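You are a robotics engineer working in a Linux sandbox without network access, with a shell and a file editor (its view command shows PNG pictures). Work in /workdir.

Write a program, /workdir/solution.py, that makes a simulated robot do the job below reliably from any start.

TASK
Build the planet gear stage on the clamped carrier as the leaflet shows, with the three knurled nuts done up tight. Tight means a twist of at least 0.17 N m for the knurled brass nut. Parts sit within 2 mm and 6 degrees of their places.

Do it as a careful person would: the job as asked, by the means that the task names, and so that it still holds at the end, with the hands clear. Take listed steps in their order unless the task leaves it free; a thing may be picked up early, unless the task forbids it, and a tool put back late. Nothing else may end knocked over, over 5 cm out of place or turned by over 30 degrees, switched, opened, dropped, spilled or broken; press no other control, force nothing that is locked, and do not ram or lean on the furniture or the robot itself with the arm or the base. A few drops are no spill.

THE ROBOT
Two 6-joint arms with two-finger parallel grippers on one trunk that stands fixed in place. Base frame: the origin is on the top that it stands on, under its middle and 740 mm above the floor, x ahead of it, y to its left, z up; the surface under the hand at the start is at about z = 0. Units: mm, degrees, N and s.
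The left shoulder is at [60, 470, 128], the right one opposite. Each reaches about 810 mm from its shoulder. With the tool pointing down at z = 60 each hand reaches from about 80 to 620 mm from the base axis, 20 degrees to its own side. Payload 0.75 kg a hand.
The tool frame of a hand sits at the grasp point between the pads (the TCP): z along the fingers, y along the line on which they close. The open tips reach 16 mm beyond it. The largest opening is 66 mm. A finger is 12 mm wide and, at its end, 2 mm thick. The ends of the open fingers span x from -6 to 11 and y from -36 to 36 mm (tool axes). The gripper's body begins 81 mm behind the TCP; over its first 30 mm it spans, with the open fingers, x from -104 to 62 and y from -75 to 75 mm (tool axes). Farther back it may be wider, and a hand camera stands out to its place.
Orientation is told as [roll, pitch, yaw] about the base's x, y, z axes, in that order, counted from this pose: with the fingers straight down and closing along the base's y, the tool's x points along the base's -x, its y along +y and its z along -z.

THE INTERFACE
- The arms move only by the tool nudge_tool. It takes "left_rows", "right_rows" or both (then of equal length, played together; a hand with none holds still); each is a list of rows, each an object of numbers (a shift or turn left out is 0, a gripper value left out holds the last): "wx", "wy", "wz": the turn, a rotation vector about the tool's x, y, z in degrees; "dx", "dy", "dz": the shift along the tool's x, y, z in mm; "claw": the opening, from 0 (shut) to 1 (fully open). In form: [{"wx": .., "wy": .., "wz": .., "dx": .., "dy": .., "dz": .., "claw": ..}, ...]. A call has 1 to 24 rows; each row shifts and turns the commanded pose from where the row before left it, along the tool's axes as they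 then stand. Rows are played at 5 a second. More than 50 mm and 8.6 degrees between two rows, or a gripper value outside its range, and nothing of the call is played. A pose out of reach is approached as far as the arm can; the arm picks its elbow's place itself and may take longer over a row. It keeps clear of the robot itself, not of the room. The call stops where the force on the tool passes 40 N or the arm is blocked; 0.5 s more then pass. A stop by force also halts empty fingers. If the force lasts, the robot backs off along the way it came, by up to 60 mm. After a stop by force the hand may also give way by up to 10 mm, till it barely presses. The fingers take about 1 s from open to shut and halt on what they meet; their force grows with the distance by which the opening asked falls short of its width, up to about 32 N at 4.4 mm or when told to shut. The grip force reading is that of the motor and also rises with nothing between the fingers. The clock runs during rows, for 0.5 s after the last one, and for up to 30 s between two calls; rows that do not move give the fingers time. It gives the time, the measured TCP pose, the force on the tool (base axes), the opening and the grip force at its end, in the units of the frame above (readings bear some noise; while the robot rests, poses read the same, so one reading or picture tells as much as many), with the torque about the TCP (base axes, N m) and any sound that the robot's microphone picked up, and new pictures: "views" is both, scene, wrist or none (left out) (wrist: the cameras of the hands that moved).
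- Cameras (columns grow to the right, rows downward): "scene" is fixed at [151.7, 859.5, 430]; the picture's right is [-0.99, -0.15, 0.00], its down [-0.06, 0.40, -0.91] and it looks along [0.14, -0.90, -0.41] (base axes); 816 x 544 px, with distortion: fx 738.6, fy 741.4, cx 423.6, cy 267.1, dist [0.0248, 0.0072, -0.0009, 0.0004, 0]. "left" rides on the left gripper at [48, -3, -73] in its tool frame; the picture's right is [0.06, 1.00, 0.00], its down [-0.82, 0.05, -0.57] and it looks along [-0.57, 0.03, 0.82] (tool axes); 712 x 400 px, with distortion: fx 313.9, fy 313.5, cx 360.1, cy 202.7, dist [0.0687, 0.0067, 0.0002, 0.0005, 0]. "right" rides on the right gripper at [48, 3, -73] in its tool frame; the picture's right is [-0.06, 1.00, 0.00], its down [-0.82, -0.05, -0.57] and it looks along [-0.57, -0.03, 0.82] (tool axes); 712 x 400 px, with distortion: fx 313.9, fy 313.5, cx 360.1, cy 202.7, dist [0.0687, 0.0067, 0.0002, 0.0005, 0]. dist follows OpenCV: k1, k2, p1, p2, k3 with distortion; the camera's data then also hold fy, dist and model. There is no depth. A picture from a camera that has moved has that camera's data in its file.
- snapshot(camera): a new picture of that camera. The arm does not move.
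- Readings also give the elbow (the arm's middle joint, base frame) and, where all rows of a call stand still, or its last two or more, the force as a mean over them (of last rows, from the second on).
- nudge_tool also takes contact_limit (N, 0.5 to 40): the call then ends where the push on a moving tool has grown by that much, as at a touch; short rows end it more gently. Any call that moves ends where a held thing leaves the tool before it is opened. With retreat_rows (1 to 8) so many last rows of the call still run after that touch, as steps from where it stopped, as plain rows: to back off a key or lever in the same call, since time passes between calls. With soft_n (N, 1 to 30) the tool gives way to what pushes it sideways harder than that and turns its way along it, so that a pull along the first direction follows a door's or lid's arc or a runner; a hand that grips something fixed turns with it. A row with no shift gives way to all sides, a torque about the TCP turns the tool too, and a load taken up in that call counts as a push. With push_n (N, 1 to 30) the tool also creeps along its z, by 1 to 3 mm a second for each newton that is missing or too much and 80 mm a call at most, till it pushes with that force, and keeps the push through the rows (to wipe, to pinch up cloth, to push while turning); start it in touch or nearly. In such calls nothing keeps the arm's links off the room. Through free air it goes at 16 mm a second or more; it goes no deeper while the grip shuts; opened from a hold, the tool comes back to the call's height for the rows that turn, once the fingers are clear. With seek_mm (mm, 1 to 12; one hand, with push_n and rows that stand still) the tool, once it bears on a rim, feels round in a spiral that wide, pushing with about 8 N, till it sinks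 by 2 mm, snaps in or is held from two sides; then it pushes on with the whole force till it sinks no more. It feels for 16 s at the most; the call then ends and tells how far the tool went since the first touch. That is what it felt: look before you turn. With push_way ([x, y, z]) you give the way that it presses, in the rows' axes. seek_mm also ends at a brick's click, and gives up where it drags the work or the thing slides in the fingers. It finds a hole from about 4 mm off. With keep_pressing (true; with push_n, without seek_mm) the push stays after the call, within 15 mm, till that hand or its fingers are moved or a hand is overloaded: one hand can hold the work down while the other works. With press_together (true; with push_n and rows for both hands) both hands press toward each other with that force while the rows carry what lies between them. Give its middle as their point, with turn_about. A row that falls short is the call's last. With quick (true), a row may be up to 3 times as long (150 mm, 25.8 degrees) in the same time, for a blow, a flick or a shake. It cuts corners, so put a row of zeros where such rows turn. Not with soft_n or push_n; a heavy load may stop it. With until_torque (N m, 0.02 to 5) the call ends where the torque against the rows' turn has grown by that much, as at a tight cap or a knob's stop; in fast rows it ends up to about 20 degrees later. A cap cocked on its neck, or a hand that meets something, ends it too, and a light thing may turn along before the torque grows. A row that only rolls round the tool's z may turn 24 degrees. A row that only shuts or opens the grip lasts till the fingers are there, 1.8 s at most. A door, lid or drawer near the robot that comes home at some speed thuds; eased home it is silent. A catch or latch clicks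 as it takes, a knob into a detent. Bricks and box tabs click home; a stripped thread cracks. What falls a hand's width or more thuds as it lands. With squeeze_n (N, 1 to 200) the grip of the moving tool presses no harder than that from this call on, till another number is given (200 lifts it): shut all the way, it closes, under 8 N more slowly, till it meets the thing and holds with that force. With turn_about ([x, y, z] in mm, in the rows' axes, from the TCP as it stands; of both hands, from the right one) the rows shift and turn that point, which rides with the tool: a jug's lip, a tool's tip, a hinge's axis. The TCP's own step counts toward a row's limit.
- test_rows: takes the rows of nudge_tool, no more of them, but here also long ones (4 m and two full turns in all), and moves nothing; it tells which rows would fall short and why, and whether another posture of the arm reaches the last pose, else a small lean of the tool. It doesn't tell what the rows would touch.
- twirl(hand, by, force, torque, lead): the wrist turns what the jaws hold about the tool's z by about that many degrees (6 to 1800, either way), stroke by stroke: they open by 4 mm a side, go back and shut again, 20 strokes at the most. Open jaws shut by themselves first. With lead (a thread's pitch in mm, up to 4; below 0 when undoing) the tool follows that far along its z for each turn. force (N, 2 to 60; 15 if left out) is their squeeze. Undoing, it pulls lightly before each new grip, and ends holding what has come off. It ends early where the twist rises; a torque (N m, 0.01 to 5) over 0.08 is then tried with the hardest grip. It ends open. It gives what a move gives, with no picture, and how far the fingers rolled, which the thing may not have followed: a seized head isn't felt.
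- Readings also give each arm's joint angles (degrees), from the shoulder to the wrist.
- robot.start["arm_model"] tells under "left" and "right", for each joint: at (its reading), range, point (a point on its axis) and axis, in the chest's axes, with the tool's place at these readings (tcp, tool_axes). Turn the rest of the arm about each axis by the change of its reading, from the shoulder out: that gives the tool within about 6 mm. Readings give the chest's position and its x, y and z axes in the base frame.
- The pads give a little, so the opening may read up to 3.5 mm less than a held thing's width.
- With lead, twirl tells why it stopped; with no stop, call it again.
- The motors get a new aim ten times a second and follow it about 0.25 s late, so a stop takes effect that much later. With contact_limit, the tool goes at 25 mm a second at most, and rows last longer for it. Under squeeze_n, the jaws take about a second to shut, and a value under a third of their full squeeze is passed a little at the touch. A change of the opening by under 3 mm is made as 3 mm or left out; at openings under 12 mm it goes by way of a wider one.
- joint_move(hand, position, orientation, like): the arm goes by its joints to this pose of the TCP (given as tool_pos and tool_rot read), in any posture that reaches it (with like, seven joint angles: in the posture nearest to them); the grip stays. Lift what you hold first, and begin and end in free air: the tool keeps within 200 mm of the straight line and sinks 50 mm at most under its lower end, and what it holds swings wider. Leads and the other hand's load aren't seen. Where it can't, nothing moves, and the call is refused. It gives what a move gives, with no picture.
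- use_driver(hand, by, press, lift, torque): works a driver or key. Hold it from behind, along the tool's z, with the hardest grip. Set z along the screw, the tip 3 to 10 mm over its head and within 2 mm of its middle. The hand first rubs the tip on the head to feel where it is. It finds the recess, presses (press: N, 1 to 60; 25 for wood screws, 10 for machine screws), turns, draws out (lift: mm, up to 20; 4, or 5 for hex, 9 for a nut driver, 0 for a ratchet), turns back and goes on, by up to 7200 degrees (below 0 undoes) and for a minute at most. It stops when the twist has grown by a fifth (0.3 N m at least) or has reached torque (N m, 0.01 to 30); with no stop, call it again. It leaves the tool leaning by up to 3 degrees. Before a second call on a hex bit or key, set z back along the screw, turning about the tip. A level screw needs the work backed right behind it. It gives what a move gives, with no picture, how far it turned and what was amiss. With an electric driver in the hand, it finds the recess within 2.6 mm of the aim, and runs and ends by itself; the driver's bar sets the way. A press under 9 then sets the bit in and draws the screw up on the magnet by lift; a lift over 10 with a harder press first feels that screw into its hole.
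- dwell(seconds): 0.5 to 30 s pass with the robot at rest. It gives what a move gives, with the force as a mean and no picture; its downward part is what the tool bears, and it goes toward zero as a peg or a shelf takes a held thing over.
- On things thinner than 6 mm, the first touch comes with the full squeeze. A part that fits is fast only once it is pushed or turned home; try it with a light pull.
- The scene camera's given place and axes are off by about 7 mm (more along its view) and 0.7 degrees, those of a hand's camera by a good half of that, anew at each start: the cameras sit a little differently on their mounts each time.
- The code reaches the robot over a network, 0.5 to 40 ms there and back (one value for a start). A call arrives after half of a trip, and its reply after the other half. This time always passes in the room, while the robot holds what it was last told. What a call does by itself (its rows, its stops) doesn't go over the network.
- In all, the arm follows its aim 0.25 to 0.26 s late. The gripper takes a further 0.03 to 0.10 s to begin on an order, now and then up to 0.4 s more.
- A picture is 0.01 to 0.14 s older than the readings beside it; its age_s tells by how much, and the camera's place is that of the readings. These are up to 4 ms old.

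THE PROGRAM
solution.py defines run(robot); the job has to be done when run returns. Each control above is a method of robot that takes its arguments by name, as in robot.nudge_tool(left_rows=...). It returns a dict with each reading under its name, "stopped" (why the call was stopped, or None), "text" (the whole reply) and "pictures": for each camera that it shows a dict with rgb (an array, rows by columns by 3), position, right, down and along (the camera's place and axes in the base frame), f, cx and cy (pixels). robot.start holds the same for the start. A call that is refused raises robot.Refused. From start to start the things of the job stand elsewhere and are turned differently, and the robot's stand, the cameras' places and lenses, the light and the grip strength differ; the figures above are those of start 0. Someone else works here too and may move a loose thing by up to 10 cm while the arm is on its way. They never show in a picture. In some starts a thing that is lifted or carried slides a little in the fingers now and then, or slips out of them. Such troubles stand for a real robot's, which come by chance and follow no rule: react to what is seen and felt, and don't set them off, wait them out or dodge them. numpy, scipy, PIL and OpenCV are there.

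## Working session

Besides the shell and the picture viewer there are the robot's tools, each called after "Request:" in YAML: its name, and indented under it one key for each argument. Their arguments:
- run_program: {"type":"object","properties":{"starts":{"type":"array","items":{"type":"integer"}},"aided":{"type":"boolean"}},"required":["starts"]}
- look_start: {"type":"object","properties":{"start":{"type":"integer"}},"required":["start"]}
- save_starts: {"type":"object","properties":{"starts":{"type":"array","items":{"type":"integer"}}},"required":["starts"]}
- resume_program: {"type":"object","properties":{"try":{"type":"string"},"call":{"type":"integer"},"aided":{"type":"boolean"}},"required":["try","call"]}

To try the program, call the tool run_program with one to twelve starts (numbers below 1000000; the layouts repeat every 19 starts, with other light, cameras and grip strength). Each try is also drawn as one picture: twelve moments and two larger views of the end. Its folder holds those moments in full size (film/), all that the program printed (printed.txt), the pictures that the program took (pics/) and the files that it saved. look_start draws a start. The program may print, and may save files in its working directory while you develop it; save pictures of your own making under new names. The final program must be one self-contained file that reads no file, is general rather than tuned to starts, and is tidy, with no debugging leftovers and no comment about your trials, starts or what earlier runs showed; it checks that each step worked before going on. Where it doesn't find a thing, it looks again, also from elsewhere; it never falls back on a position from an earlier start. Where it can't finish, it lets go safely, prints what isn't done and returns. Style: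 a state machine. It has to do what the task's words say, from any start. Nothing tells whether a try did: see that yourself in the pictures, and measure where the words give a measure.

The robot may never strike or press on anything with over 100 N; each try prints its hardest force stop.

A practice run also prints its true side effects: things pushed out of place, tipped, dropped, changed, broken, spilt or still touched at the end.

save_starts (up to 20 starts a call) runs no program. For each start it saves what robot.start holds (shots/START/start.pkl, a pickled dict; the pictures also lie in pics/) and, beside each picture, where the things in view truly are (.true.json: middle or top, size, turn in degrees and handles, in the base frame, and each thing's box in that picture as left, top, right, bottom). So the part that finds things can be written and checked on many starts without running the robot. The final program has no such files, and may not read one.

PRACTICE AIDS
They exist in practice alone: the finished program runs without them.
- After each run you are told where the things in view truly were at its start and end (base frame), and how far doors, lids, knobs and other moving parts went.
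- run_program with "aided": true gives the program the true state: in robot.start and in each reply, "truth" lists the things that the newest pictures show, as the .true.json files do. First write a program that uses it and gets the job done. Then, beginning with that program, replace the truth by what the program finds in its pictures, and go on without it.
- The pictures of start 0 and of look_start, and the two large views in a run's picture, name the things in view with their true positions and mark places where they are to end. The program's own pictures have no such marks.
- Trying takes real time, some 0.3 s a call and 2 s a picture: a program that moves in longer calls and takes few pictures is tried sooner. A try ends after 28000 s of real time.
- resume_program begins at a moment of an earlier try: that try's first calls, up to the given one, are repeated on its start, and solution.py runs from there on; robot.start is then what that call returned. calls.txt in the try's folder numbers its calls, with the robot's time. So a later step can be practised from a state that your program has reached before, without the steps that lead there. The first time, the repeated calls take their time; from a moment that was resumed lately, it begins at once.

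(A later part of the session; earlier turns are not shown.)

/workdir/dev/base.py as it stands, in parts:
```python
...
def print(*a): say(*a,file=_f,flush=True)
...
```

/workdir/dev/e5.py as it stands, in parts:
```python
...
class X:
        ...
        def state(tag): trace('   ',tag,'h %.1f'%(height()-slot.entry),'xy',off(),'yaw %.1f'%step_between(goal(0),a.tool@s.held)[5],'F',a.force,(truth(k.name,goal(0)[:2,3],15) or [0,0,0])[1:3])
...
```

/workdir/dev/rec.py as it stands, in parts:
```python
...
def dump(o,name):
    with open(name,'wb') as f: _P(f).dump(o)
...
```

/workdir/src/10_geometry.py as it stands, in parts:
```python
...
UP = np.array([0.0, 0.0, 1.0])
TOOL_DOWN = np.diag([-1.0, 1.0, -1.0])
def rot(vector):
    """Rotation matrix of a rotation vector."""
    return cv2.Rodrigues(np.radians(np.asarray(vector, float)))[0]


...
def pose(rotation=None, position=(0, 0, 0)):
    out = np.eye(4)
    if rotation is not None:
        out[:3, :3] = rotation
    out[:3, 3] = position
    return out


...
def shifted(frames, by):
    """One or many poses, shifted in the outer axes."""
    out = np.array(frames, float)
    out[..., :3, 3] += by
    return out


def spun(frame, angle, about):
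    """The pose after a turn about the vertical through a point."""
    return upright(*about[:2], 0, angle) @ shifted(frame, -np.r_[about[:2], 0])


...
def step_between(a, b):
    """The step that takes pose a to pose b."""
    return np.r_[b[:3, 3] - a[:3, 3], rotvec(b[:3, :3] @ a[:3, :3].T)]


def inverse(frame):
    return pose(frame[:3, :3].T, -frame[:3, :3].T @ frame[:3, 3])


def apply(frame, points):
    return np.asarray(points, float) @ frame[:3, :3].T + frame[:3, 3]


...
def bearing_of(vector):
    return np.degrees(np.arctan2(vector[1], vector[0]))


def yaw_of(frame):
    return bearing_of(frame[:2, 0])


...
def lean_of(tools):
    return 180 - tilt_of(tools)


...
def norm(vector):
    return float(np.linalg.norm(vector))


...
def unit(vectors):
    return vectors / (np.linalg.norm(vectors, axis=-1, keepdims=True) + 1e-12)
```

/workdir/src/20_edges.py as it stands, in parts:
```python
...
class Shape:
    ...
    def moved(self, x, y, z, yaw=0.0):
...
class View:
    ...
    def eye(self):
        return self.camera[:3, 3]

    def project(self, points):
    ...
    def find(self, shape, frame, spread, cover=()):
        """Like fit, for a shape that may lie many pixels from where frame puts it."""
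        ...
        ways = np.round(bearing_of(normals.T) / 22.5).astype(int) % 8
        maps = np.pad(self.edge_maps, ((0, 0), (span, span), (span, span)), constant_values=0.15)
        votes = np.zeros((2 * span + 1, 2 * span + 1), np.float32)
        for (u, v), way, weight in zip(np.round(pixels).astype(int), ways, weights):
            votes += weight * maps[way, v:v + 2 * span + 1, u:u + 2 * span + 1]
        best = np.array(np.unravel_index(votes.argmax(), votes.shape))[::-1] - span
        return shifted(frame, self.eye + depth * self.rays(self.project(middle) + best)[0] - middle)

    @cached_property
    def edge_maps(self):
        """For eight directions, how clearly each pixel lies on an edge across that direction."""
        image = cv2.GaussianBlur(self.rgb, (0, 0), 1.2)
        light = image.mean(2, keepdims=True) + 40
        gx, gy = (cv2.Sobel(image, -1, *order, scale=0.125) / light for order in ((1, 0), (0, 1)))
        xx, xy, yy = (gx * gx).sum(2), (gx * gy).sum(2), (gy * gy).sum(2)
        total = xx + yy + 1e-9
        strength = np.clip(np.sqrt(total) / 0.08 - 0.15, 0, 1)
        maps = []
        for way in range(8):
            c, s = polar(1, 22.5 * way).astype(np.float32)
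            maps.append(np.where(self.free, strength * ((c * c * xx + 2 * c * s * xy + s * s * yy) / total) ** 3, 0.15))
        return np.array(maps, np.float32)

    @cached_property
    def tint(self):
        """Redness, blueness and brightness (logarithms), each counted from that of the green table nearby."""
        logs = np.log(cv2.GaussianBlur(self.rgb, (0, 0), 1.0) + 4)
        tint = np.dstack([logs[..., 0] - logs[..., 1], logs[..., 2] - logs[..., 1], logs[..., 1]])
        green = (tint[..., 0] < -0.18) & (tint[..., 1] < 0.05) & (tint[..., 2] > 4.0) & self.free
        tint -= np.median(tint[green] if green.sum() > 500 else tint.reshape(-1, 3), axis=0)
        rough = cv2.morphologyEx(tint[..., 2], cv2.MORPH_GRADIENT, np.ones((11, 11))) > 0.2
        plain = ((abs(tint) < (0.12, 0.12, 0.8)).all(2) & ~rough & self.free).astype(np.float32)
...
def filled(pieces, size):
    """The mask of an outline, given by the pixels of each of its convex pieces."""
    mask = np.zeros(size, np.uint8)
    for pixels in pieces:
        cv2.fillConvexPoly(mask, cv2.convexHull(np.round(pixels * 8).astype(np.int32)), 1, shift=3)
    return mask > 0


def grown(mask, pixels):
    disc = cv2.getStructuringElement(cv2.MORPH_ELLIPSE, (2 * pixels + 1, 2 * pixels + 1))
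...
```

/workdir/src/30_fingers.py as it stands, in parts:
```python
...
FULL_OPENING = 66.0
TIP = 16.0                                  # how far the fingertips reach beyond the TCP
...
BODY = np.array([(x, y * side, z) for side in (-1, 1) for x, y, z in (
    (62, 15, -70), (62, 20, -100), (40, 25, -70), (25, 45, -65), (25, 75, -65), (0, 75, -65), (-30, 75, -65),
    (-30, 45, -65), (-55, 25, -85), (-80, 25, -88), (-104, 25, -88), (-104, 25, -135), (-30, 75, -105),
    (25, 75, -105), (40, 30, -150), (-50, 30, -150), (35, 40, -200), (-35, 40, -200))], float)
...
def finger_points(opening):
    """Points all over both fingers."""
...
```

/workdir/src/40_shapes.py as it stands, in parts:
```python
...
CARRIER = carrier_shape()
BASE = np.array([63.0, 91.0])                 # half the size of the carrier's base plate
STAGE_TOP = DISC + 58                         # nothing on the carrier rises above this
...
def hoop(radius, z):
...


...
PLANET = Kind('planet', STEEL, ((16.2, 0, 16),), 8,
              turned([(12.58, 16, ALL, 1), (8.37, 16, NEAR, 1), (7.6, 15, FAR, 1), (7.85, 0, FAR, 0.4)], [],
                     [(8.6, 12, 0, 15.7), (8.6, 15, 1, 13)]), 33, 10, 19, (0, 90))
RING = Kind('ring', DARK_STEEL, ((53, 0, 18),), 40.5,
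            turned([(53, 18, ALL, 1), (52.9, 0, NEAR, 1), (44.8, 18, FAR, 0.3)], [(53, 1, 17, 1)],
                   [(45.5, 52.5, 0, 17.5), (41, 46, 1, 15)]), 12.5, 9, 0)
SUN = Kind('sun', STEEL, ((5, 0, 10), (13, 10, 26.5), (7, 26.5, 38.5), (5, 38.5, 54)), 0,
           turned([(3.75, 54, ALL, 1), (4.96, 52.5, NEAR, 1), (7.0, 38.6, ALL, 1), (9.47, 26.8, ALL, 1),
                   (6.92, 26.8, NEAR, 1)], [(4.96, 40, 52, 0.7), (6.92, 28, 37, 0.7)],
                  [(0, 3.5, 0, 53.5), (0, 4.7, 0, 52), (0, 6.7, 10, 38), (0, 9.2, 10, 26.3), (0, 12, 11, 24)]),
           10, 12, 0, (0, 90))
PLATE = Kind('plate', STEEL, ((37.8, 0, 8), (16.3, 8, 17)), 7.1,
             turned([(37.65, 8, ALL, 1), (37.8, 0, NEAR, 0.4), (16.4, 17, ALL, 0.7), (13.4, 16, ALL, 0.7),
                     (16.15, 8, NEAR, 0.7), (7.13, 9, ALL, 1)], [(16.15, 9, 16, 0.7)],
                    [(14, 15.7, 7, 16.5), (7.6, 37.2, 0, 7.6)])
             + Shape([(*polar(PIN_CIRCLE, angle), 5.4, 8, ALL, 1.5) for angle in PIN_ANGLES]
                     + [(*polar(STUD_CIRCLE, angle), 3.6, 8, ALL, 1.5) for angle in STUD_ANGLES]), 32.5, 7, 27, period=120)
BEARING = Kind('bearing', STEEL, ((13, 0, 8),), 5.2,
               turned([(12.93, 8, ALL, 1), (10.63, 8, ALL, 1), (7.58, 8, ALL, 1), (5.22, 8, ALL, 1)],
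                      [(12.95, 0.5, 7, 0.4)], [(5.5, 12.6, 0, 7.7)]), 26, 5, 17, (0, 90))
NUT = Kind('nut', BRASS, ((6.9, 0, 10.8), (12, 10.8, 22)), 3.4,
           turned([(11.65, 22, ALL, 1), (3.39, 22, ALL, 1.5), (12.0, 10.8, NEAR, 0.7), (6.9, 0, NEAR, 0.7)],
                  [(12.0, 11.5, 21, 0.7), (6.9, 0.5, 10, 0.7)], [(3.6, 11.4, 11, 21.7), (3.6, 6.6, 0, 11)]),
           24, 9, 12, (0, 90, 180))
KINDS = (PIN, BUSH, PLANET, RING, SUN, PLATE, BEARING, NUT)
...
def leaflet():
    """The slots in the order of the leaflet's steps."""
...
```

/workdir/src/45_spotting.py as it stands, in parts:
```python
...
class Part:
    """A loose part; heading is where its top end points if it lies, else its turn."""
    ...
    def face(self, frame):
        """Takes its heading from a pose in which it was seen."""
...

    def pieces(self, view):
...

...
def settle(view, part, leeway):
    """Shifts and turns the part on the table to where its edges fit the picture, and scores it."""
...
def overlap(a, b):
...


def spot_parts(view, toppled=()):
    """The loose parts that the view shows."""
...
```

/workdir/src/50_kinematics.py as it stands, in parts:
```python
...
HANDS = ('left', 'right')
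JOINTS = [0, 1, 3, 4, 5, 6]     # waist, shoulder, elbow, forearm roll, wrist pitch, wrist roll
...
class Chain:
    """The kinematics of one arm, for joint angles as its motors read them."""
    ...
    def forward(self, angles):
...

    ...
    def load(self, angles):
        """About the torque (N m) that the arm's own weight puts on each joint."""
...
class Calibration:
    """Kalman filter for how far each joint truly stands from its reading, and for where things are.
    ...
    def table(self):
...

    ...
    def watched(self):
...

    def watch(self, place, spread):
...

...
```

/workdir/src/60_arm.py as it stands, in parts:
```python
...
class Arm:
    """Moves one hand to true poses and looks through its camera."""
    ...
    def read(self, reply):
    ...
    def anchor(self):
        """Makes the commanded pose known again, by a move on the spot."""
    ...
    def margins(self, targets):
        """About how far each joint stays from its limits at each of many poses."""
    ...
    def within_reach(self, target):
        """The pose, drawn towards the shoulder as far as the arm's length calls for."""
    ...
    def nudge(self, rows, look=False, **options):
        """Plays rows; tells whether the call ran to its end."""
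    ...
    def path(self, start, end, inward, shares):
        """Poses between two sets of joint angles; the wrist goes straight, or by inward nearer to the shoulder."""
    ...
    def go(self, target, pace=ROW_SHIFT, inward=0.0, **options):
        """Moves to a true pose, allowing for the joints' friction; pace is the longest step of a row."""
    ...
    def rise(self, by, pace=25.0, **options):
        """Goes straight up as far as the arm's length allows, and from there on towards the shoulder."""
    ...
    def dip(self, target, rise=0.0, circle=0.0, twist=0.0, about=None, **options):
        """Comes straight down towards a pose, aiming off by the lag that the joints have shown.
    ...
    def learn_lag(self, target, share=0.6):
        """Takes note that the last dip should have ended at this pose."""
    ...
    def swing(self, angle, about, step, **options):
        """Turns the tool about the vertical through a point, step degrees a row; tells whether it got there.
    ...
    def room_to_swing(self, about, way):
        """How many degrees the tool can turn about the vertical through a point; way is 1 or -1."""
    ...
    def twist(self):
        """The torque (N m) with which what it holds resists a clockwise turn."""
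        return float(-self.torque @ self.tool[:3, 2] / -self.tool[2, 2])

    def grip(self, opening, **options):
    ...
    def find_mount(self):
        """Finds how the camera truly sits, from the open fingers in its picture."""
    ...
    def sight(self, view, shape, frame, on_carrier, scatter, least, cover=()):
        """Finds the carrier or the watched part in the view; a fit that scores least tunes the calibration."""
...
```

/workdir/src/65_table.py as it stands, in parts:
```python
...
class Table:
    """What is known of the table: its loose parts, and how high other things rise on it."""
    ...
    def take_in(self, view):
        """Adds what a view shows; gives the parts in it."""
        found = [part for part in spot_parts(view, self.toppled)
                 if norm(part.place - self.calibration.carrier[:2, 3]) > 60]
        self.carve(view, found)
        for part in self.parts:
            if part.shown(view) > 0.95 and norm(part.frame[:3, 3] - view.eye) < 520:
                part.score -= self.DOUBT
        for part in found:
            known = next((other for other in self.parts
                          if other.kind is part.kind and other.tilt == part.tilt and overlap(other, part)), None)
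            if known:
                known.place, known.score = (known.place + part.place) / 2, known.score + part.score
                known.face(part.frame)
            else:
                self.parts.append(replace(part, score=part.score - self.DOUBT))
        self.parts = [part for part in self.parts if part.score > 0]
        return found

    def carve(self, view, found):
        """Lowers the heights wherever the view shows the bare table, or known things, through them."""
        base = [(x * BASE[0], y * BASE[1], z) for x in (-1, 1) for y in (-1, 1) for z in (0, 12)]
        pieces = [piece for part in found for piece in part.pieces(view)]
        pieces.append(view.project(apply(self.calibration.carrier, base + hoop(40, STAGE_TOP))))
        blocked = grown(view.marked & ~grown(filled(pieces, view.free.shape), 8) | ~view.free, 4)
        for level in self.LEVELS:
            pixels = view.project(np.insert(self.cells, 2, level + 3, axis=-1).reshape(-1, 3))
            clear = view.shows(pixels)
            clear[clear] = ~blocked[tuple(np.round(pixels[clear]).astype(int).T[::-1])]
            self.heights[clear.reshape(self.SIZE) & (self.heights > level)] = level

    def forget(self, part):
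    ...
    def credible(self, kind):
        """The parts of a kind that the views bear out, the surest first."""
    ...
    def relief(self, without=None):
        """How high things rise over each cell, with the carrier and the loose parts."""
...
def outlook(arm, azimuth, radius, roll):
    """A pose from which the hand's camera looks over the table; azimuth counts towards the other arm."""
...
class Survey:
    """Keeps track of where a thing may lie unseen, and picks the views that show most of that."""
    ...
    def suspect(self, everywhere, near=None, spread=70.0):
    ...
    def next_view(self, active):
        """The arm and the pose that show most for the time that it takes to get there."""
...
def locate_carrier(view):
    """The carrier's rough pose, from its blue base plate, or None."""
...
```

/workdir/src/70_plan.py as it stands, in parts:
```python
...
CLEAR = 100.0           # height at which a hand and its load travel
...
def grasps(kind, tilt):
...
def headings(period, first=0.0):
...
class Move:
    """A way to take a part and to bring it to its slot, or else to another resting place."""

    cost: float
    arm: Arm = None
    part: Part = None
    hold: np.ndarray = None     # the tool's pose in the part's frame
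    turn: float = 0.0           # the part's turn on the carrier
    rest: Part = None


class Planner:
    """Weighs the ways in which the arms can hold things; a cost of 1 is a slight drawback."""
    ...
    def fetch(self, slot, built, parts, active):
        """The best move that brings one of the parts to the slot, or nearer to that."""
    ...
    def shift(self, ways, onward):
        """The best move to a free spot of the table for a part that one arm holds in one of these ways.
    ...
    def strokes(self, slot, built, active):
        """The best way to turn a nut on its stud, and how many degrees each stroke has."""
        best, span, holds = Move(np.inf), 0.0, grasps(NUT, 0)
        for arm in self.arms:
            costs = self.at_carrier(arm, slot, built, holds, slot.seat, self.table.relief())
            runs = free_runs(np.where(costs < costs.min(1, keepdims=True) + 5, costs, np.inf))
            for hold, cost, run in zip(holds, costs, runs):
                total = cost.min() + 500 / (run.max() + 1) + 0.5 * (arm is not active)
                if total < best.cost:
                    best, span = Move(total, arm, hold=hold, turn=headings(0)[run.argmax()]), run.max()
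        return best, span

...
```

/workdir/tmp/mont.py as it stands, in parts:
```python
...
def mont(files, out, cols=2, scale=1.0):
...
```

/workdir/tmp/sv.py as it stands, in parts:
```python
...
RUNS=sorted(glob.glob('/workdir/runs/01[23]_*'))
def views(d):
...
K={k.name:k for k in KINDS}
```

```bash
cd /workdir; sed -i 's/return float(-self.torque @ self.tool\[:3, 2\] \/ -self.tool\[2, 2\])/return float(self.torque @ self.read_tool[:3, 2] \/ self.read_tool[2, 2])/' src/60_arm.py
cat > src/80_job.py <<'E'
# ---------------------------------------------------------------- the job

class State(Enum):
    LOCATE = auto()     # find the carrier
    CALIBRATE = auto()  # show it to both hands' cameras
    SEARCH = auto()     # look over the table
    CHOOSE = auto()     # pick a part for the next slot, and a way to take it
    APPROACH = auto()   # bring the hand over the part and make sure of it
    GRASP = auto()
    CARRY = auto()
    SET_DOWN = auto()   # leave the part where, or as, it is better to take
    INSERT = auto()     # feel for the hole, pin or stud
    LOWER = auto()      # bring the part down to its seat and let go
    START_NUT = auto()
    TIGHTEN = auto()
    CHECK = auto()      # see that the part sits
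    PRESS = auto()
    LOST = auto()       # the part has left the fingers
    BACK_OFF = auto()   # a move was stopped
    END = auto()


class Job:
    """The state machine; each state is the method of its name, which returns the next state."""

    SCATTER = [0.4, 0.4, 0.4, 0.12, 0.12, 0.08]     # of the carrier's seen pose, beyond what the calibration explains
    TIGHT = 0.28            # N m, as read: the twist asked for, and what the wrist's friction may add
    PATIENCE = 14           # setbacks for one slot

    def __init__(self, robot):
        self.calibration = Calibration()
        self.arms = [Arm(robot, hand, self.calibration) for hand in HANDS]
        self.table = Table(self.calibration)
        self.survey = Survey(self.arms)
        self.planner = Planner(self.arms, self.table)
        self.state, self.resume = State.LOCATE, State.LOCATE
        self.todo, self.built = leaflet(), CARRIER
        self.arm = None         # the one at work
        self.move = None
        self.held = None        # the pose of the part in the fingers, in the tool's axes
        self.seen = None        # the pose in which the part was last seen on the carrier
        self.setbacks = self.searches = self.presses = 0
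        self.trouble = None

    def run(self):
        while self.state is not State.END:
            self.step()
        self.end()

    def step(self):
        try:
            self.state = getattr(self, self.state.name.lower())()
        except Slipped:
            self.state = self.setback(State.LOST, 'it slipped from the fingers')
        except Blocked as blocked:
            if self.state is not State.BACK_OFF:
                self.resume = self.state
            self.state = self.setback(State.BACK_OFF, str(blocked))

    def setback(self, state, trouble):
        self.setbacks, self.trouble = self.setbacks + 1, trouble
        return state if self.setbacks < self.PATIENCE else State.END

    # ---- where things are

    @property
    def slot(self):
        return self.todo[0]

    @property
    def carrier(self):
        return self.calibration.carrier

    def standing(self, part):
        return shifted(part.frame, self.calibration.table * UP)

    @property
    def grasp_pose(self):
        return self.standing(self.move.part) @ self.move.hold

    def slot_pose(self, height):
        return self.slot.frame(self.carrier, height, self.move.turn)

    def aim(self, height):
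        """The tool's pose that puts the foot of the held part at a height in its slot."""
        return self.slot_pose(height) @ inverse(self.held)

    @property
    def height(self):
        return (self.arm.tool @ self.held)[2, 3] - self.calibration.table

    @property
    def offset(self):
        return norm((self.arm.tool @ self.held)[:2, 3] - self.slot_pose(0)[:2, 3])

    # ---- looking

    def see_carrier(self, view, shape=None):
        cover = [] if self.held is None else [(self.slot.kind.shape, self.arm.tool @ self.held)]
        return self.arm.sight(view, shape or self.built, self.carrier, True, self.SCATTER, 0.3, cover).score >= 0.3

    def see_part(self, view):
        """Finds the part that is to be taken anew; tells whether it is there."""
        part = self.move.part
        scatter = [0.3, 0.3, 0.8, 1, 1, 8 if part.lying else 3 if part.period else 0.1]
        fit = self.arm.sight(view, part.shape, shifted(part.middle, self.calibration.table * UP), False, scatter, 0.25)
        if fit.score >= 0.25:
            part.place = self.calibration.watched[:2, 3]
            part.face(fit.pose)
        return fit.score >= 0.25

    def see_held(self, view):
        """Finds how the part sits in the fingers, also if it has slid."""
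        part, tool = self.move.part, self.arm.tool
        pinch = pose(None, apply(inverse(self.held), [3, 0, TIP - part.kind.hold / 2]))
        shape = part.shape.moved(*(UP * part.kind.height / 2 - pinch[:3, 3]))
        axes = np.kron(np.eye(2), tool[:3, :3])
        roll = 5 if part.kind is RING else 1.5
        near, far = (view.find(shape, tool @ self.held @ pinch, axes @ np.diag(np.square(spread)) @ axes.T)
                     for spread in ([1, 0.5, 1, roll / 2, 2, 1.5], [3, 0.7, 4.5, roll, 10, 4]))
        fit = far if far.score > near.score + 0.08 else near
        if fit.score > 0.3:
            self.held = inverse(tool) @ fit.pose @ inverse(pinch)

    def see_work(self):
        view = self.arm.view()
        self.see_carrier(view)
        self.see_held(view)

    def see_placed(self, view, height, leeway):
        """The fit of the part that was let go at about this height in its slot."""
        spread = np.diag(np.square([1.0, 1, leeway, 2, 2, 2]))
        return view.find(self.slot.kind.shape, self.slot_pose(height), spread, [(self.built, self.carrier)])

    # ---- moving

    def use(self, arm):
        """Puts an arm to work, after the other has made room."""
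        for other in self.arms:
            if other is not arm and self.arm is not arm:
                self.arm = other
                self.travel(outlook(other, 0, 230, 0), opening=FULL_OPENING)
        self.arm = arm

    def hand_points(self):
        points = np.vstack([BODY, finger_points(self.arm.opening)])
        if self.held is not None:
            points = np.vstack([points, apply(self.held, self.slot.kind.hoops).reshape(-1, 3)[::3]])
        return points

    def too_low(self, tool):
        """By how much the hand or its load would hang under the height of travel."""
        return CLEAR - apply(tool, self.hand_points())[:, 2].min()

    def travel(self, target, opening=None, look=False):
        """Goes to a pose at the height of travel, and round whatever stands higher."""
        arm = self.arm
        if self.too_low(arm.tool) > 15:
            arm.rise(self.too_low(arm.tool))
        if not arm.anchored:
            arm.anchor()
        descends = self.too_low(target) > 15
        over = arm.within_reach(shifted(target, UP * self.too_low(target) * descends))
        inward = self.planner.inward(arm, over, self.hand_points())
        arm.go(over, inward=inward, opening=opening, look=look and not descends)
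        if descends:
            arm.go(arm.within_reach(target), pace=20, look=look)

    def home_in(self, target, aside, below, above):
        """Dips to a pose, which target() gives, until the tool is near enough; tells whether it is."""
        for _ in range(5):
            miss = self.arm.tool[:3, 3] - target()[:3, 3]
            if norm(miss[:2]) < aside and -below < miss[2] < above:
                return True
            self.arm.dip(target(), rise=10 * (miss[2] < 8))
            self.arm.learn_lag(target())
        return norm(self.arm.tool[:3, 3] - target()[:3, 3]) < 2 * aside

    def let_go(self, opening):
        self.arm.grip(opening)
        self.held = None

    # ---- the states

    def locate(self):
        self.use(self.arms[1])
        self.survey.suspect(0.05, np.array([290.0, 0.0]), 110)
        while not self.survey.done:
            arm, tool = self.survey.next_view(self.arm)
            self.use(arm)
            self.travel(tool, opening=FULL_OPENING, look=True)
            arm.find_mount()
            frame = locate_carrier(arm.view())
            if frame is not None:
                self.calibration.state[Calibration.CARRIER] = (*frame[:2, 3], 0, yaw_of(frame))
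                if self.see_carrier(arm.view()):
                    return State.CALIBRATE
        self.trouble = 'the carrier was not found'
        return State.END

    def calibrate(self):
        for arm in sorted(self.arms, key=lambda arm: arm is not self.arm):
            self.use(arm)
            for back, height in ((130, 200), (50, 120)):
                out = unit((self.carrier[:3, 3] - arm.chain.shoulder) * (1, 1, 0))
                tool = pose(rot([0, 0, bearing_of(out)]) @ TOOL_DOWN, self.carrier[:3, 3] - back * out + height * UP)
                tools = np.array([shifted(tool, (ahead, 0, 0)) for ahead in range(0, 100, 5)])
                self.travel(tools[np.argmax(arm.margins(tools)[:, 0] > 2)], opening=FULL_OPENING, look=True)
                if back > 100:
                    arm.find_mount()
                view = arm.view()
                self.see_carrier(view)
                self.table.take_in(view)
        self.survey.suspect(1.0)
        return State.SEARCH

    def lacks(self, kind):
        return len(self.table.credible(kind)) < sum(slot.kind is kind for slot in self.todo)

    def search(self):
        """The first search covers the whole table; later ones end when the part is found."""
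        while not self.survey.done and (not self.searches or self.lacks(self.slot.kind)):
            arm, tool = self.survey.next_view(self.arm)
            self.use(arm)
            self.travel(tool, opening=FULL_OPENING, look=True)
            self.table.take_in(arm.view())
        self.searches += 1
        return State.CHOOSE

    def choose(self):
        if not self.todo:
            return State.END
        kind = self.slot.kind
        parts = self.table.credible(kind)[:sum(slot.kind is kind for slot in self.todo)]
        parts = [part for part in parts if part.score > min(0.3, parts[0].score / 2)]
        self.move = self.planner.fetch(self.slot, self.built, parts, self.arm)
        if np.isfinite(self.move.cost):
            return State.APPROACH
        self.setbacks += 3
        self.table.toppled.add(kind)
        self.table.parts = [part for part in self.table.parts if part not in parts]
        self.survey.suspect(1.0)
        return self.setback(State.SEARCH, 'it lies out of reach' if parts else 'it was not found')

    def approach(self):
        move, part = self.move, self.move.part
        self.use(move.arm)
        self.travel(self.grasp_pose @ pose(None, [0, 0, -110]), opening=FULL_OPENING, look=True)
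        view = self.arm.view()
        rivals = [other.score for other in self.table.take_in(view)
                  if overlap(other, part) and (other.kind, other.tilt) != (part.kind, part.tilt)]
        settle(view, part, 8)
        if part.score < max(0.3, max(rivals, default=0) - 0.15):
            return self.missing()
        self.calibration.watch(part.place, 5)
        self.see_part(view)
        over = apply(part.frame, part.kind.hoops)[..., 2].max() - apply(self.grasp_pose, [3, 0, TIP])[2] + 10
        self.arm.go(shifted(self.grasp_pose, over * UP), pace=25, opening=part.span + 24, look=True)
        return State.GRASP if self.see_part(self.arm.view()) else self.missing()

    def missing(self):
        """The part is not where it was seen."""
        part = self.move.part
        self.table.parts = [other for other in self.table.parts
                            if not (overlap(other, part) and (other.kind, other.tilt) == (part.kind, part.tilt))]
        self.survey.suspect(0.3, part.place)
        return self.setback(State.SEARCH, 'it was not where it had been seen')

    def grasp(self):
        arm, part, hold = self.arm, self.move.part, self.move.hold
        arm.dip(self.grasp_pose, look=True)
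        self.see_part(arm.view())
        arm.learn_lag(self.grasp_pose)
        self.home_in(lambda: self.grasp_pose, 2.0, 2.5, 1.5)
        arm.grip(0, squeeze_n=200)
        least = Arm.EMPTY if part.tilt else part.kind.width - 4
        if not least < arm.opening < part.span + 3:
            self.let_go(part.span + 16)
            self.planner.shunned.append((arm, arm.tool))
            return self.setback(State.CHOOSE, 'the fingers did not close on it')
        arm.laden = True
        self.table.forget(part)
        self.held = inverse(arm.tool) @ self.standing(part)
        self.held[1, 3] -= apply(self.held @ hold, [3, 0, TIP - 3])[1]
        arm.rise(max(self.too_low(arm.tool), 30), look=True)
        self.see_held(arm.view())
        return State.SET_DOWN if self.move.rest else State.CARRY

    def set_down(self):
        arm, rest = self.arm, self.move.rest

        def target():
            return self.standing(rest) @ inverse(self.held)

        self.travel(shifted(target(), 25 * UP), look=True)
        self.see_held(arm.view())
        for attempt in range(4):
            arm.dip(shifted(target(), -UP * (1 + attempt)), rise=10 * (attempt > 0))
            if arm.tool[2, 3] < target()[2, 3] + 1.5:
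                break
        place = (arm.tool @ self.held @ pose(None, UP * rest.kind.height / 2))[:2, 3]
        self.let_go(arm.opening + 18)
        arm.rise(40, pace=15)
        self.table.toppled.add(rest.kind)
        self.table.parts.append(replace(rest, tilt=rest.tilt * (rest.tilt > 45), place=place, score=1.0))
        return self.setback(State.CHOOSE, 'it could not be brought within easy reach')

    def carry(self):
        self.travel(self.aim(CLEAR), look=True)
        self.see_work()
        self.arm.go(self.arm.within_reach(self.aim(self.slot.clear)), pace=15, look=True)
        self.see_work()
        return State.INSERT

    @property
    def entered(self):
        return self.height < self.slot.entry - (2.0 if self.slot.kind is NUT else 2.5) and self.offset < 3.5

    def insert(self):
        """Dips the part at its hole; where it lands on the rim, small rounds shake it in."""
        arm, entry = self.arm, self.slot.entry
        arm.dip(self.aim(entry + 4), rise=12, look=True)
        self.see_work()
        arm.learn_lag(self.aim(entry + 4))
        for attempt in range(8):
            arm.dip(self.aim(entry - 5), rise=15 * (attempt > 0))
            arm.learn_lag(self.aim(self.height))
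            lag = arm.lag
            for turn in range(3):
                if self.entered or self.offset > (2.6 if self.slot.kind is RING else 1.6):
                    break
                self.wiggle(self.height - 6 - turn, 1.5 + turn / 2, turn > 0)
                arm.learn_lag(self.aim(self.height), 1)
            if self.entered:
                return State.START_NUT if self.slot.kind is NUT else State.LOWER
            arm.lag = lag
            if attempt % 2:
                arm.rise(8, pace=8, look=True)
                self.see_work()
        return self.start_over('it did not go in')

    def wiggle(self, height, circle, twists):
        """Pushes the held part down in a small round; a gear or the plate may also be turned to and fro."""
        twist = {PLANET: 8, RING: 5, SUN: 14, PLATE: 3}.get(self.slot.kind, 0) * twists
        self.arm.dip(self.aim(height), circle=circle, twist=twist, about=self.slot_pose(height)[:3, 3])

    def start_over(self, trouble):
        """Takes the held part back to the table, to be taken in another way."""
        self.planner.shunned.append((self.arm, self.arm.tool))
        self.arm.rise(max(self.too_low(self.arm.tool), 10), pace=12)
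        return self.setback(State.SET_DOWN if self.plan_rest() else State.END, trouble)

    def plan_rest(self):
        """Finds a place on the table for the held part."""
        way = Move(0.0, self.arm, replace(self.move.part, place=self.arm.tool[:2, 3]), inverse(self.held))
        self.move = replace(self.move, rest=self.planner.shift([way], {arm: 0.0 for arm in self.arms}).rest)
        return self.move.rest is not None

    def lower(self):
        arm, slot, stuck = self.arm, self.slot, 0
        while self.height > slot.loose + 1.2 and stuck < 5:
            before = self.height
            self.wiggle(max(before - 7 - stuck, slot.loose - 1 - 2 * stuck), (1.2 + 0.4 * stuck) * (stuck > 0), stuck > 1)
            arm.learn_lag(self.aim(self.height), 0.5)
            stuck = stuck + 1 if before - self.height < 1 else 0
        if self.height > slot.loose + 5 and slot.kind is not BEARING:
            arm.rise(max(self.too_low(arm.tool), 10), pace=8)
            return self.setback(State.CARRY, 'it jammed on its way down')
        arm.dip(self.aim(self.height))
        self.let_go(slot.kind.width + 6)
        return State.CHECK

    def turn_nut(self):
        """One stroke with the nut in the fingers; tells whether it has come tight."""
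        arm, slot = self.arm, self.slot
        stud = self.slot_pose(0)[:3, 3]
        room = arm.room_to_swing(stud, -1)
        near_seat = self.seen[2, 3] - self.calibration.table < slot.seat + 2.5
        if arm.swing(-room, stud, 6 if near_seat else 23, until_torque=0.12):
            return False
        for step in range(20):
            if arm.room_to_swing(stud, -1) < 3 or step > 7 and arm.twist < 0.12:
                break
            arm.swing(-3, stud, 3)
            arm.nudge([{}] * 3)
            if arm.twist > self.TIGHT:
                return True
        return False

    def start_nut(self):
        """Turns the nut onto its thread before the fingers first let go of it."""
        self.arm.dip(self.aim(self.height - 3))
        self.seen = self.slot_pose(self.height)
        self.turn_nut()
        if not self.entered:
            return self.setback(State.CARRY, 'it did not take the thread')
        self.let_go(NUT.width + 10)
        return State.TIGHTEN

    def tighten(self):
        move = self.planner.strokes(self.slot, self.built, self.arm)
        if not np.isfinite(move.cost):
            self.trouble = 'no hand can turn it'
            return State.END
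        same_way = move.arm is self.arm and abs(lean_of(move.hold) - lean_of(self.move.hold)) < 1
        self.move = move = replace(move, part=self.move.part)
        stud = self.slot_pose(0)[:3, 3]

        def target():
            return self.slot_pose(self.seen[2, 3] - self.calibration.table) @ move.hold

        for _ in range(int(4000 / move.span) + 4):
            if same_way and lean_of(self.arm.tool) < 3 or same_way and _:
                self.arm.swing(self.arm.room_to_swing(stud, 1) - 6, stud, 23, look=True)
            else:
                self.use(move.arm)
                self.travel(shifted(target(), 22 * UP), opening=NUT.width + 10, look=True)
            same_way = True
            view = self.arm.view()
            self.see_carrier(view)
            fit = self.see_placed(view, self.seen[2, 3] - self.calibration.table, 1.5)
            if fit.score < 0.3:
                return self.setback(State.CHECK, 'it was not seen on its stud')
            self.seen = fit.pose
            self.home_in(target, 1.8, 1.5, 2.0)
            self.arm.grip(0, squeeze_n=200)
            self.tight = self.arm.opening > NUT.width - 4 and self.turn_nut()
            self.arm.grip(NUT.width + 10)
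            if self.tight:
                return State.CHECK
        return self.setback(State.CHECK, 'it did not come tight')

    def check(self):
        """Looks at the part in its slot, if need be from several sides."""
        arm, slot = self.arm, self.slot
        arm.rise(max(CLEAR - apply(arm.tool, [3, 0, TIP])[2], 10), pace=15, look=True)
        for side in (-1, 1, None):
            view = arm.view()
            self.see_carrier(view)
            fit = max((self.see_placed(view, slot.seat + by, 3) for by in (0, 5)), key=lambda fit: fit.score)
            miss = step_between(self.slot_pose(slot.seat), fit.pose)
            if fit.score > 0.4 and norm(miss[:2]) < 3:
                break
            if side is None:
                return self.setback(State.LOST, 'it was not seen in its place')
            self.look_from(side)
        self.seen = fit.pose
        if slot.kind is NUT and not self.tight:
            return State.TIGHTEN
        if miss[2] > 3 and slot.kind is not NUT and self.presses < 3:
            return State.PRESS
        if miss[2] > 3:
            self.trouble = 'it stands too high'
            return State.END
        self.built = self.built + slot.kind.shape.moved(*slot.place, slot.seat, self.move.turn)
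        self.todo, self.planner.shunned = self.todo[1:], []
        self.setbacks, self.presses, self.tight, self.trouble = 0, 0, False, None
        return State.CHOOSE

    def look_from(self, side):
        """Looks at the slot from the left or the right of where the hand is."""
        place = self.slot_pose(0)[:3, 3]
        tools = np.array([spun(self.arm.tool, side * turn, place) for turn in range(70, -1, -10)])
        self.travel(tools[np.argmax(self.arm.margins(tools).min(-1) > 1.5)], opening=FULL_OPENING, look=True)

    def press(self):
        """Pushes the part home with the fingertips."""
        arm, kind = self.arm, self.slot.kind
        top = self.slot_pose(self.seen[2, 3] - self.calibration.table + kind.hold) @ self.move.hold
        self.presses += 1
        arm.go(arm.within_reach(shifted(top, 22 * UP)), pace=15, opening=kind.straddle)
        self.home_in(lambda: shifted(top, 7 * UP), 1.5, 3, 4)
        for depth in (3, 8 + 5 * self.presses):
            arm.dip(shifted(top, -depth * UP))
        return State.CHECK

    def lost(self):
        arm = self.arm
        arm.grip(0)
        if self.held is not None and arm.opening > Arm.EMPTY:
            arm.laden = True
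            return State.SET_DOWN if self.move.rest else State.CARRY
        self.held = None
        self.table.toppled.add(self.slot.kind)
        self.survey.suspect(0.3, arm.tool[:3, 3])
        return State.SEARCH

    def back_off(self):
        arm = self.arm
        self.planner.shunned.append((arm, arm.tool))
        if self.held is None and arm.opening < self.slot.kind.width + 4:
            arm.grip(self.slot.kind.width + 6)
        arm.rise(max(self.too_low(arm.tool), 15), pace=12)
        arm.anchor()
        if self.held is not None:
            return State.CARRY if self.setbacks % 2 and not self.move.rest or not self.plan_rest() else State.SET_DOWN
        if self.resume in (State.TIGHTEN, State.CHECK, State.PRESS, State.LOWER, State.START_NUT):
            return State.CHECK
        return self.resume if self.resume in (State.LOCATE, State.CALIBRATE, State.SEARCH) else State.CHOOSE

    def end(self):
        """Lets go of what is held, takes the hands clear, and says how far the job got."""
        for action in (self.put_away, lambda: self.use(None)):
            try:
                action()
            except (Blocked, Slipped):
                self.held = None
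        if self.todo:
            names = ', '.join(slot.kind.name for slot in self.todo)
            print(f'Not done: {names}. Stopped at the {self.slot.kind.name}, as {self.trouble}.')
        else:
            print('The stage is built and the three nuts are tight.')

    def put_away(self):
        trouble = self.trouble
        if self.held is not None and self.plan_rest():
            self.set_down()
        self.trouble = trouble


def run(robot):
    Job(robot).run()
E
python - <<'E'
p='/workdir/src/70_plan.py'; s=open(p).read()
s=s.replace('''    rest: Part = None
''','''    rest: Part = None
    span: float = 0.0           # of a stroke, for a nut
''')
s=s.replace('''        """The best way to turn a nut on its stud, and how many degrees each stroke has."""
        best, span, holds = Move(np.inf), 0.0, grasps(NUT, 0)''','''        """The best way to turn a nut on its stud."""
        best, holds = Move(np.inf), grasps(NUT, 0)''')
s=s.replace('''                    best, span = Move(total, arm, hold=hold, turn=headings(0)[run.argmax()]), run.max()
        return best, span''','''                    best = Move(total, arm, hold=hold, turn=headings(0)[run.argmax()], span=run.max())
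        return best''')
open(p,'w').write(s)
p='/workdir/src/80_job.py'; s=open(p).read()
s=s.replace("        self.trouble = None\n\n    def run","        self.tight = False\n        self.trouble = None\n\n    def run")
open(p,'w').write(s)
E
cat > tmp/plan.py <<'E'
# offline planner test on surveyed layouts
from sv import *
import time,os,json
class FakeArm(Arm):
    def __init__(s,start,hand,cal):
        s.hand,s.calibration=hand,cal; s.chain=Chain(start,hand); s.angles=np.array(start[f'{hand}_joint angles'])[JOINTS]; s.read_tool=s.chain.forward(s.angles); s.opening=66
def table_of(d):
    f='tab_%s.pkl'%d.split('start')[1]; cal=Calibration(); t=Table(cal)
    if os.path.exists(f):
        st,t.heights,P,T=pickle.load(open(f,'rb')); cal.state[18:22]=st; t.parts=[Part(K[p[0]],*p[1:]) for p in P]; return t,T
    for v,T in views(d):
        c=v.e['carrier']; cal.state[18:22]=[*c[:3,3],yaw_of(c)]; t.take_in(v)
    pickle.dump((cal.state[18:22],t.heights,[(p.kind.name,p.tilt,p.place,p.heading,p.score) for p in t.parts],T),open(f,'wb')); return t,T
if __name__=='__main__':
  ims=[]
  for d in RUNS[int(sys.argv[1])::int(sys.argv[2])]:
    t,T=table_of(d)
    bad=[(p.kind.name,round(p.score,2)) for k in KINDS for p in t.credible(k) if not any(n==k.name and norm(c[:2]-p.place)<15 for n,c,_ in T)]
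    print(d[-3:],int(d.split('start')[1])%19,len(t.parts),'weakest',sorted(round(max([p.score for p in t.credible(K[n]) if norm(c[:2]-p.place)<15] or [0]),2) for n,c,_ in T)[:3],'false',bad)
    im=cv2.applyColorMap((np.sqrt(t.relief()/300)*255).astype(np.uint8)[::-1,::-1],cv2.COLORMAP_JET); ims.append(im)
  mont(ims,'a.png',3,2)
E
cd tmp; (python plan.py 0 2 & python plan.py 1 2; wait) >/dev/null; rm -f a.png; python plan.py 0 1
```

```text
t96 1 15 weakest [0, np.float64(0.28), np.float64(0.61)] false []
t97 2 16 weakest [0, np.float64(0.42), np.float64(0.43)] false []
100 5 16 weakest [np.float64(0.61), np.float64(0.92), np.float64(0.99)] false []
102 7 16 weakest [np.float64(0.32), np.float64(0.72), np.float64(0.85)] false []
106 11 16 weakest [np.float64(1.29), np.float64(1.48), np.float64(1.67)] false []
108 13 16 weakest [np.float64(0.95), np.float64(1.34), np.float64(1.39)] false []
110 15 16 weakest [np.float64(0.36), np.float64(0.54), np.float64(0.99)] false []
112 17 16 weakest [np.float64(0.41), np.float64(0.52), np.float64(0.61)] false []
113 18 16 weakest [np.float64(1.02), np.float64(1.11), np.float64(1.34)] false []
t98 3 17 weakest [np.float64(0.43), np.float64(0.53), np.float64(0.86)] false []
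```

View /workdir/tmp/a.png

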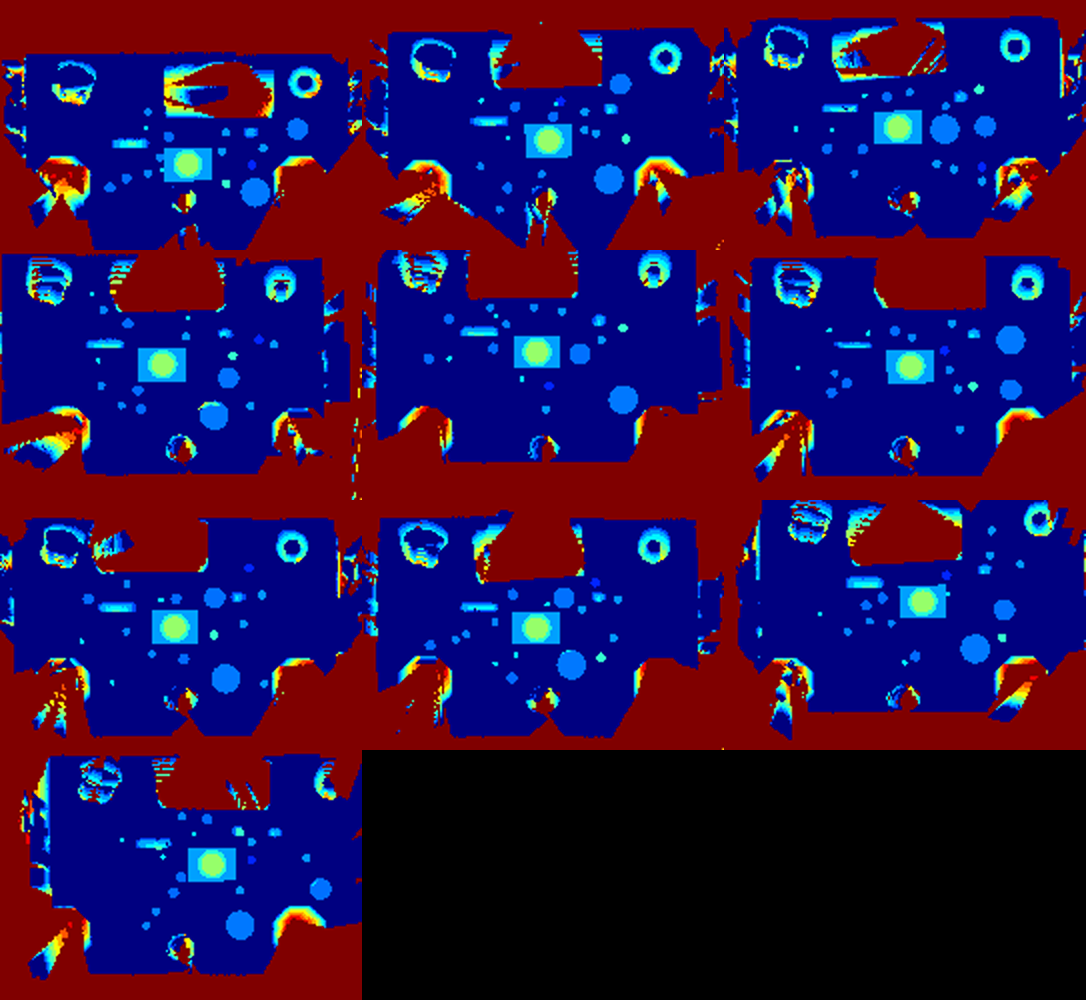

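```bash
cd /workdir/tmp; cat > t5.py <<'E'
from plan import *
ims=[]
for d in RUNS[:3]:
    t,T=table_of(d)
    for n,c,_ in T:
        s=[(p.score,norm(c[:2]-p.place)) for p in t.parts if p.kind.name==n and norm(c[:2]-p.place)<40]
        if not s or s[0][0]<.45 or s[0][1]>13: print(d[-3:],n,c,s)
    t2=Table(t.calibration); best=[]
    for v,T in views(d):
        t2.heights[:]=300; t2.carve(v,[]); L=[e for e in (v.e['truth'] or []) if e['name']=='leaflet']
        x0={'t96':400,'t97':520,'100':570}[d[-3:]]
        m=(t2.cells[...,0]>x0)&(t2.cells[...,0]<x0+100)&(abs(t2.cells[...,1])<150)&(t2.heights<50)
        best.append((m.sum(),v))
    best.sort(key=lambda b:-b[0]); print([b[0] for b in best[:4]])
    v=best[0][1]; ims+=[v.rgb[...,::-1].astype(np.uint8),np.dstack([v.marked*255,v.warm*255,v.free*80]).astype(np.uint8)]
mont(ims,'a.png',2,.7)
E
rm -f a.png; python t5.py
```

```text
t96 pin [113.  78.  20.] [(np.float64(0.28205815099172715), 4.011293522569715)]
t96 pin [62. 55. 20.] []
[np.int64(224), np.int64(110), np.int64(107), np.int64(88)]
t97 pin [165. -21.  20.] []
t97 bush [-41. 176.  10.] [(np.float64(0.4220184609514479), 2.0377022859496643)]
t97 bush [134. 246.  10.] [(np.float64(0.434302194281146), 4.919369723638276)]
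[np.int64(12), np.int64(1), np.int64(0), np.int64(0)]
[np.int64(15), np.int64(10), np.int64(0), np.int64(0)]
```

View /workdir/tmp/a.png

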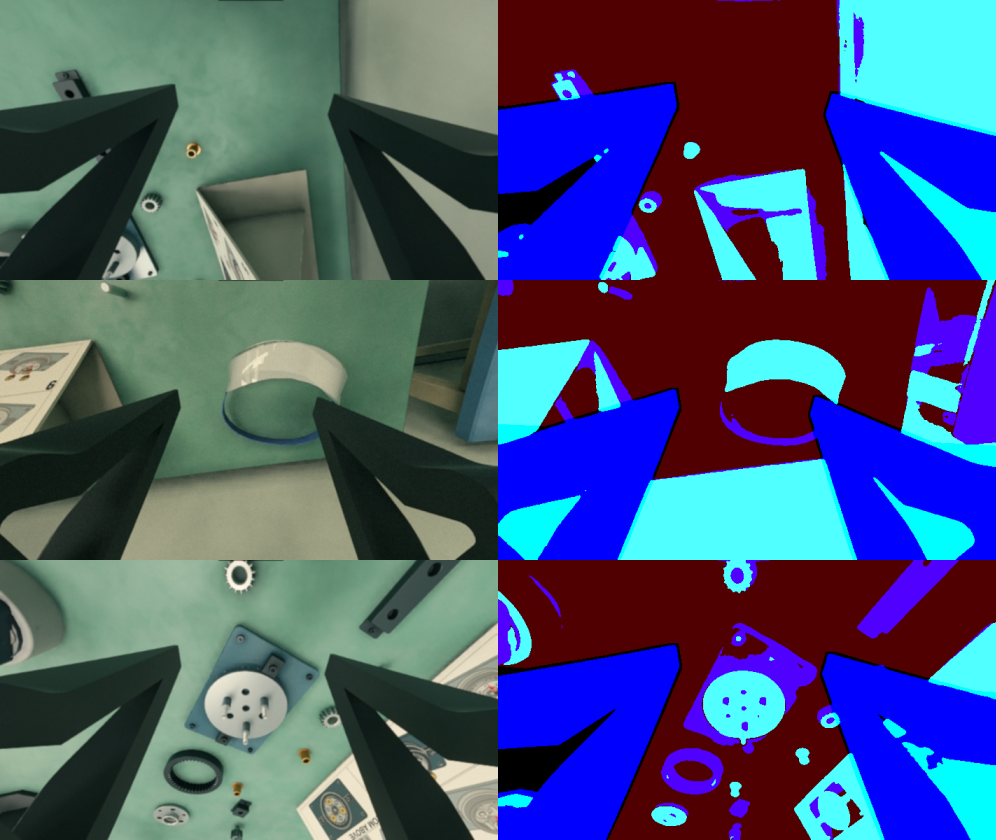

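```bash
cd /workdir; python - <<'E'
p='src/20_edges.py'; s=open(p).read()
a=s.index("    @cached_property\n    def tint"); b=s.index("    @cached_property\n    def warm")
s=s[:a]+'''    @cached_property
    def cast(self):
        """Redness, blueness and brightness (logarithms), each counted from that of the green table."""
        logs = np.log(cv2.GaussianBlur(self.rgb, (0, 0), 1.0) + 4)
        cast = np.dstack([logs[..., 0] - logs[..., 1], logs[..., 2] - logs[..., 1], logs[..., 1]])
        green = (cast[..., 0] < -0.18) & (cast[..., 1] < 0.05) & (cast[..., 2] > 4.0) & self.free
        return cast - np.median(cast[green] if green.sum() > 500 else cast.reshape(-1, 3), axis=0)

    @cached_property
    def tint(self):
        """The same, counted from the table nearby, which takes out soft shadows."""
        rough = cv2.morphologyEx(self.cast[..., 2], cv2.MORPH_GRADIENT, np.ones((11, 11))) > 0.2
        plain = ((abs(self.cast) < (0.12, 0.12, 0.8)).all(2) & ~rough & self.free).astype(np.float32)
        return self.cast - cv2.blur(self.cast * plain[..., None], (61, 61)) / (cv2.blur(plain, (61, 61))[..., None] + 0.005)

'''+s[b:]
open(p,'w').write(s)
p='src/65_table.py'; s=open(p).read()
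a=s.index("        found = [part for part in spot_parts"); b=s.index("        for part in self.parts:\n            if part.shown")
s=s[:a]+'''        carrier = self.calibration.carrier
        base = [(x * BASE[0], y * BASE[1], z) for x in (-1, 1) for y in (-1, 1) for z in (0, 12)]
        known = grown(filled([view.project(apply(carrier, base + hoop(40, STAGE_TOP)))], view.free.shape), 6)
        view.marked = view.marked & ~known | view.warm
        found = [part for part in spot_parts(view, self.toppled)
                 if (abs(apply(inverse(carrier), part.frame[:3, 3])[:2]) > BASE - 4).any()]
        self.carve(view, known | filled([piece for part in found for piece in part.pieces(view)], known.shape))
'''+s[b:]
a=s.index("    def carve"); b=s.index("        for level in self.LEVELS")
s=s[:a]+'''    def carve(self, view, known):
        """Lowers the heights wherever the view shows the bare table, or known things, through them."""
        doubtful = view.marked | (view.cast[..., 0] > 0.08) & (view.cast[..., 2] < 0) | (view.cast[..., 2] < -0.55)
        blocked = grown(doubtful & ~grown(known, 8) | ~view.free, 4)
'''+s[b:]
s=s.replace("            known = next(","            same = next(").replace('''                          if other.kind is part.kind''','''                         if other.kind is part.kind''').replace('''            if known:
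                known.place, known.score = (known.place + part.place) / 2, known.score + part.score
                known.face(part.frame)''','''            if same:
                same.place, same.score = (same.place + part.place) / 2, same.score + part.score
                same.face(part.frame)''')
open(p,'w').write(s)
E
cd tmp; rm tab_*; (python plan.py 0 2 & python plan.py 1 2; wait) >/dev/null; rm -f a.png; python plan.py 0 1 | sed 's/np.float64//g'
```

```text
t96 1 17 weakest [(0.61), (1.02), (1.04)] false [('pin', (0.14))]
t97 2 18 weakest [(0.42), (0.43), (0.6)] false []
100 5 16 weakest [(0.61), (0.92), (0.99)] false []
102 7 16 weakest [(0.32), (0.72), (0.85)] false []
106 11 16 weakest [(1.29), (1.48), (1.67)] false []
108 13 16 weakest [(0.95), (1.34), (1.39)] false []
110 15 18 weakest [(0.36), (0.54), (0.99)] false []
112 17 17 weakest [(0.41), (0.52), (0.61)] false []
113 18 16 weakest [(1.02), (1.34), (1.78)] false []
t98 3 17 weakest [(0.43), (0.53), (0.86)] false []
```

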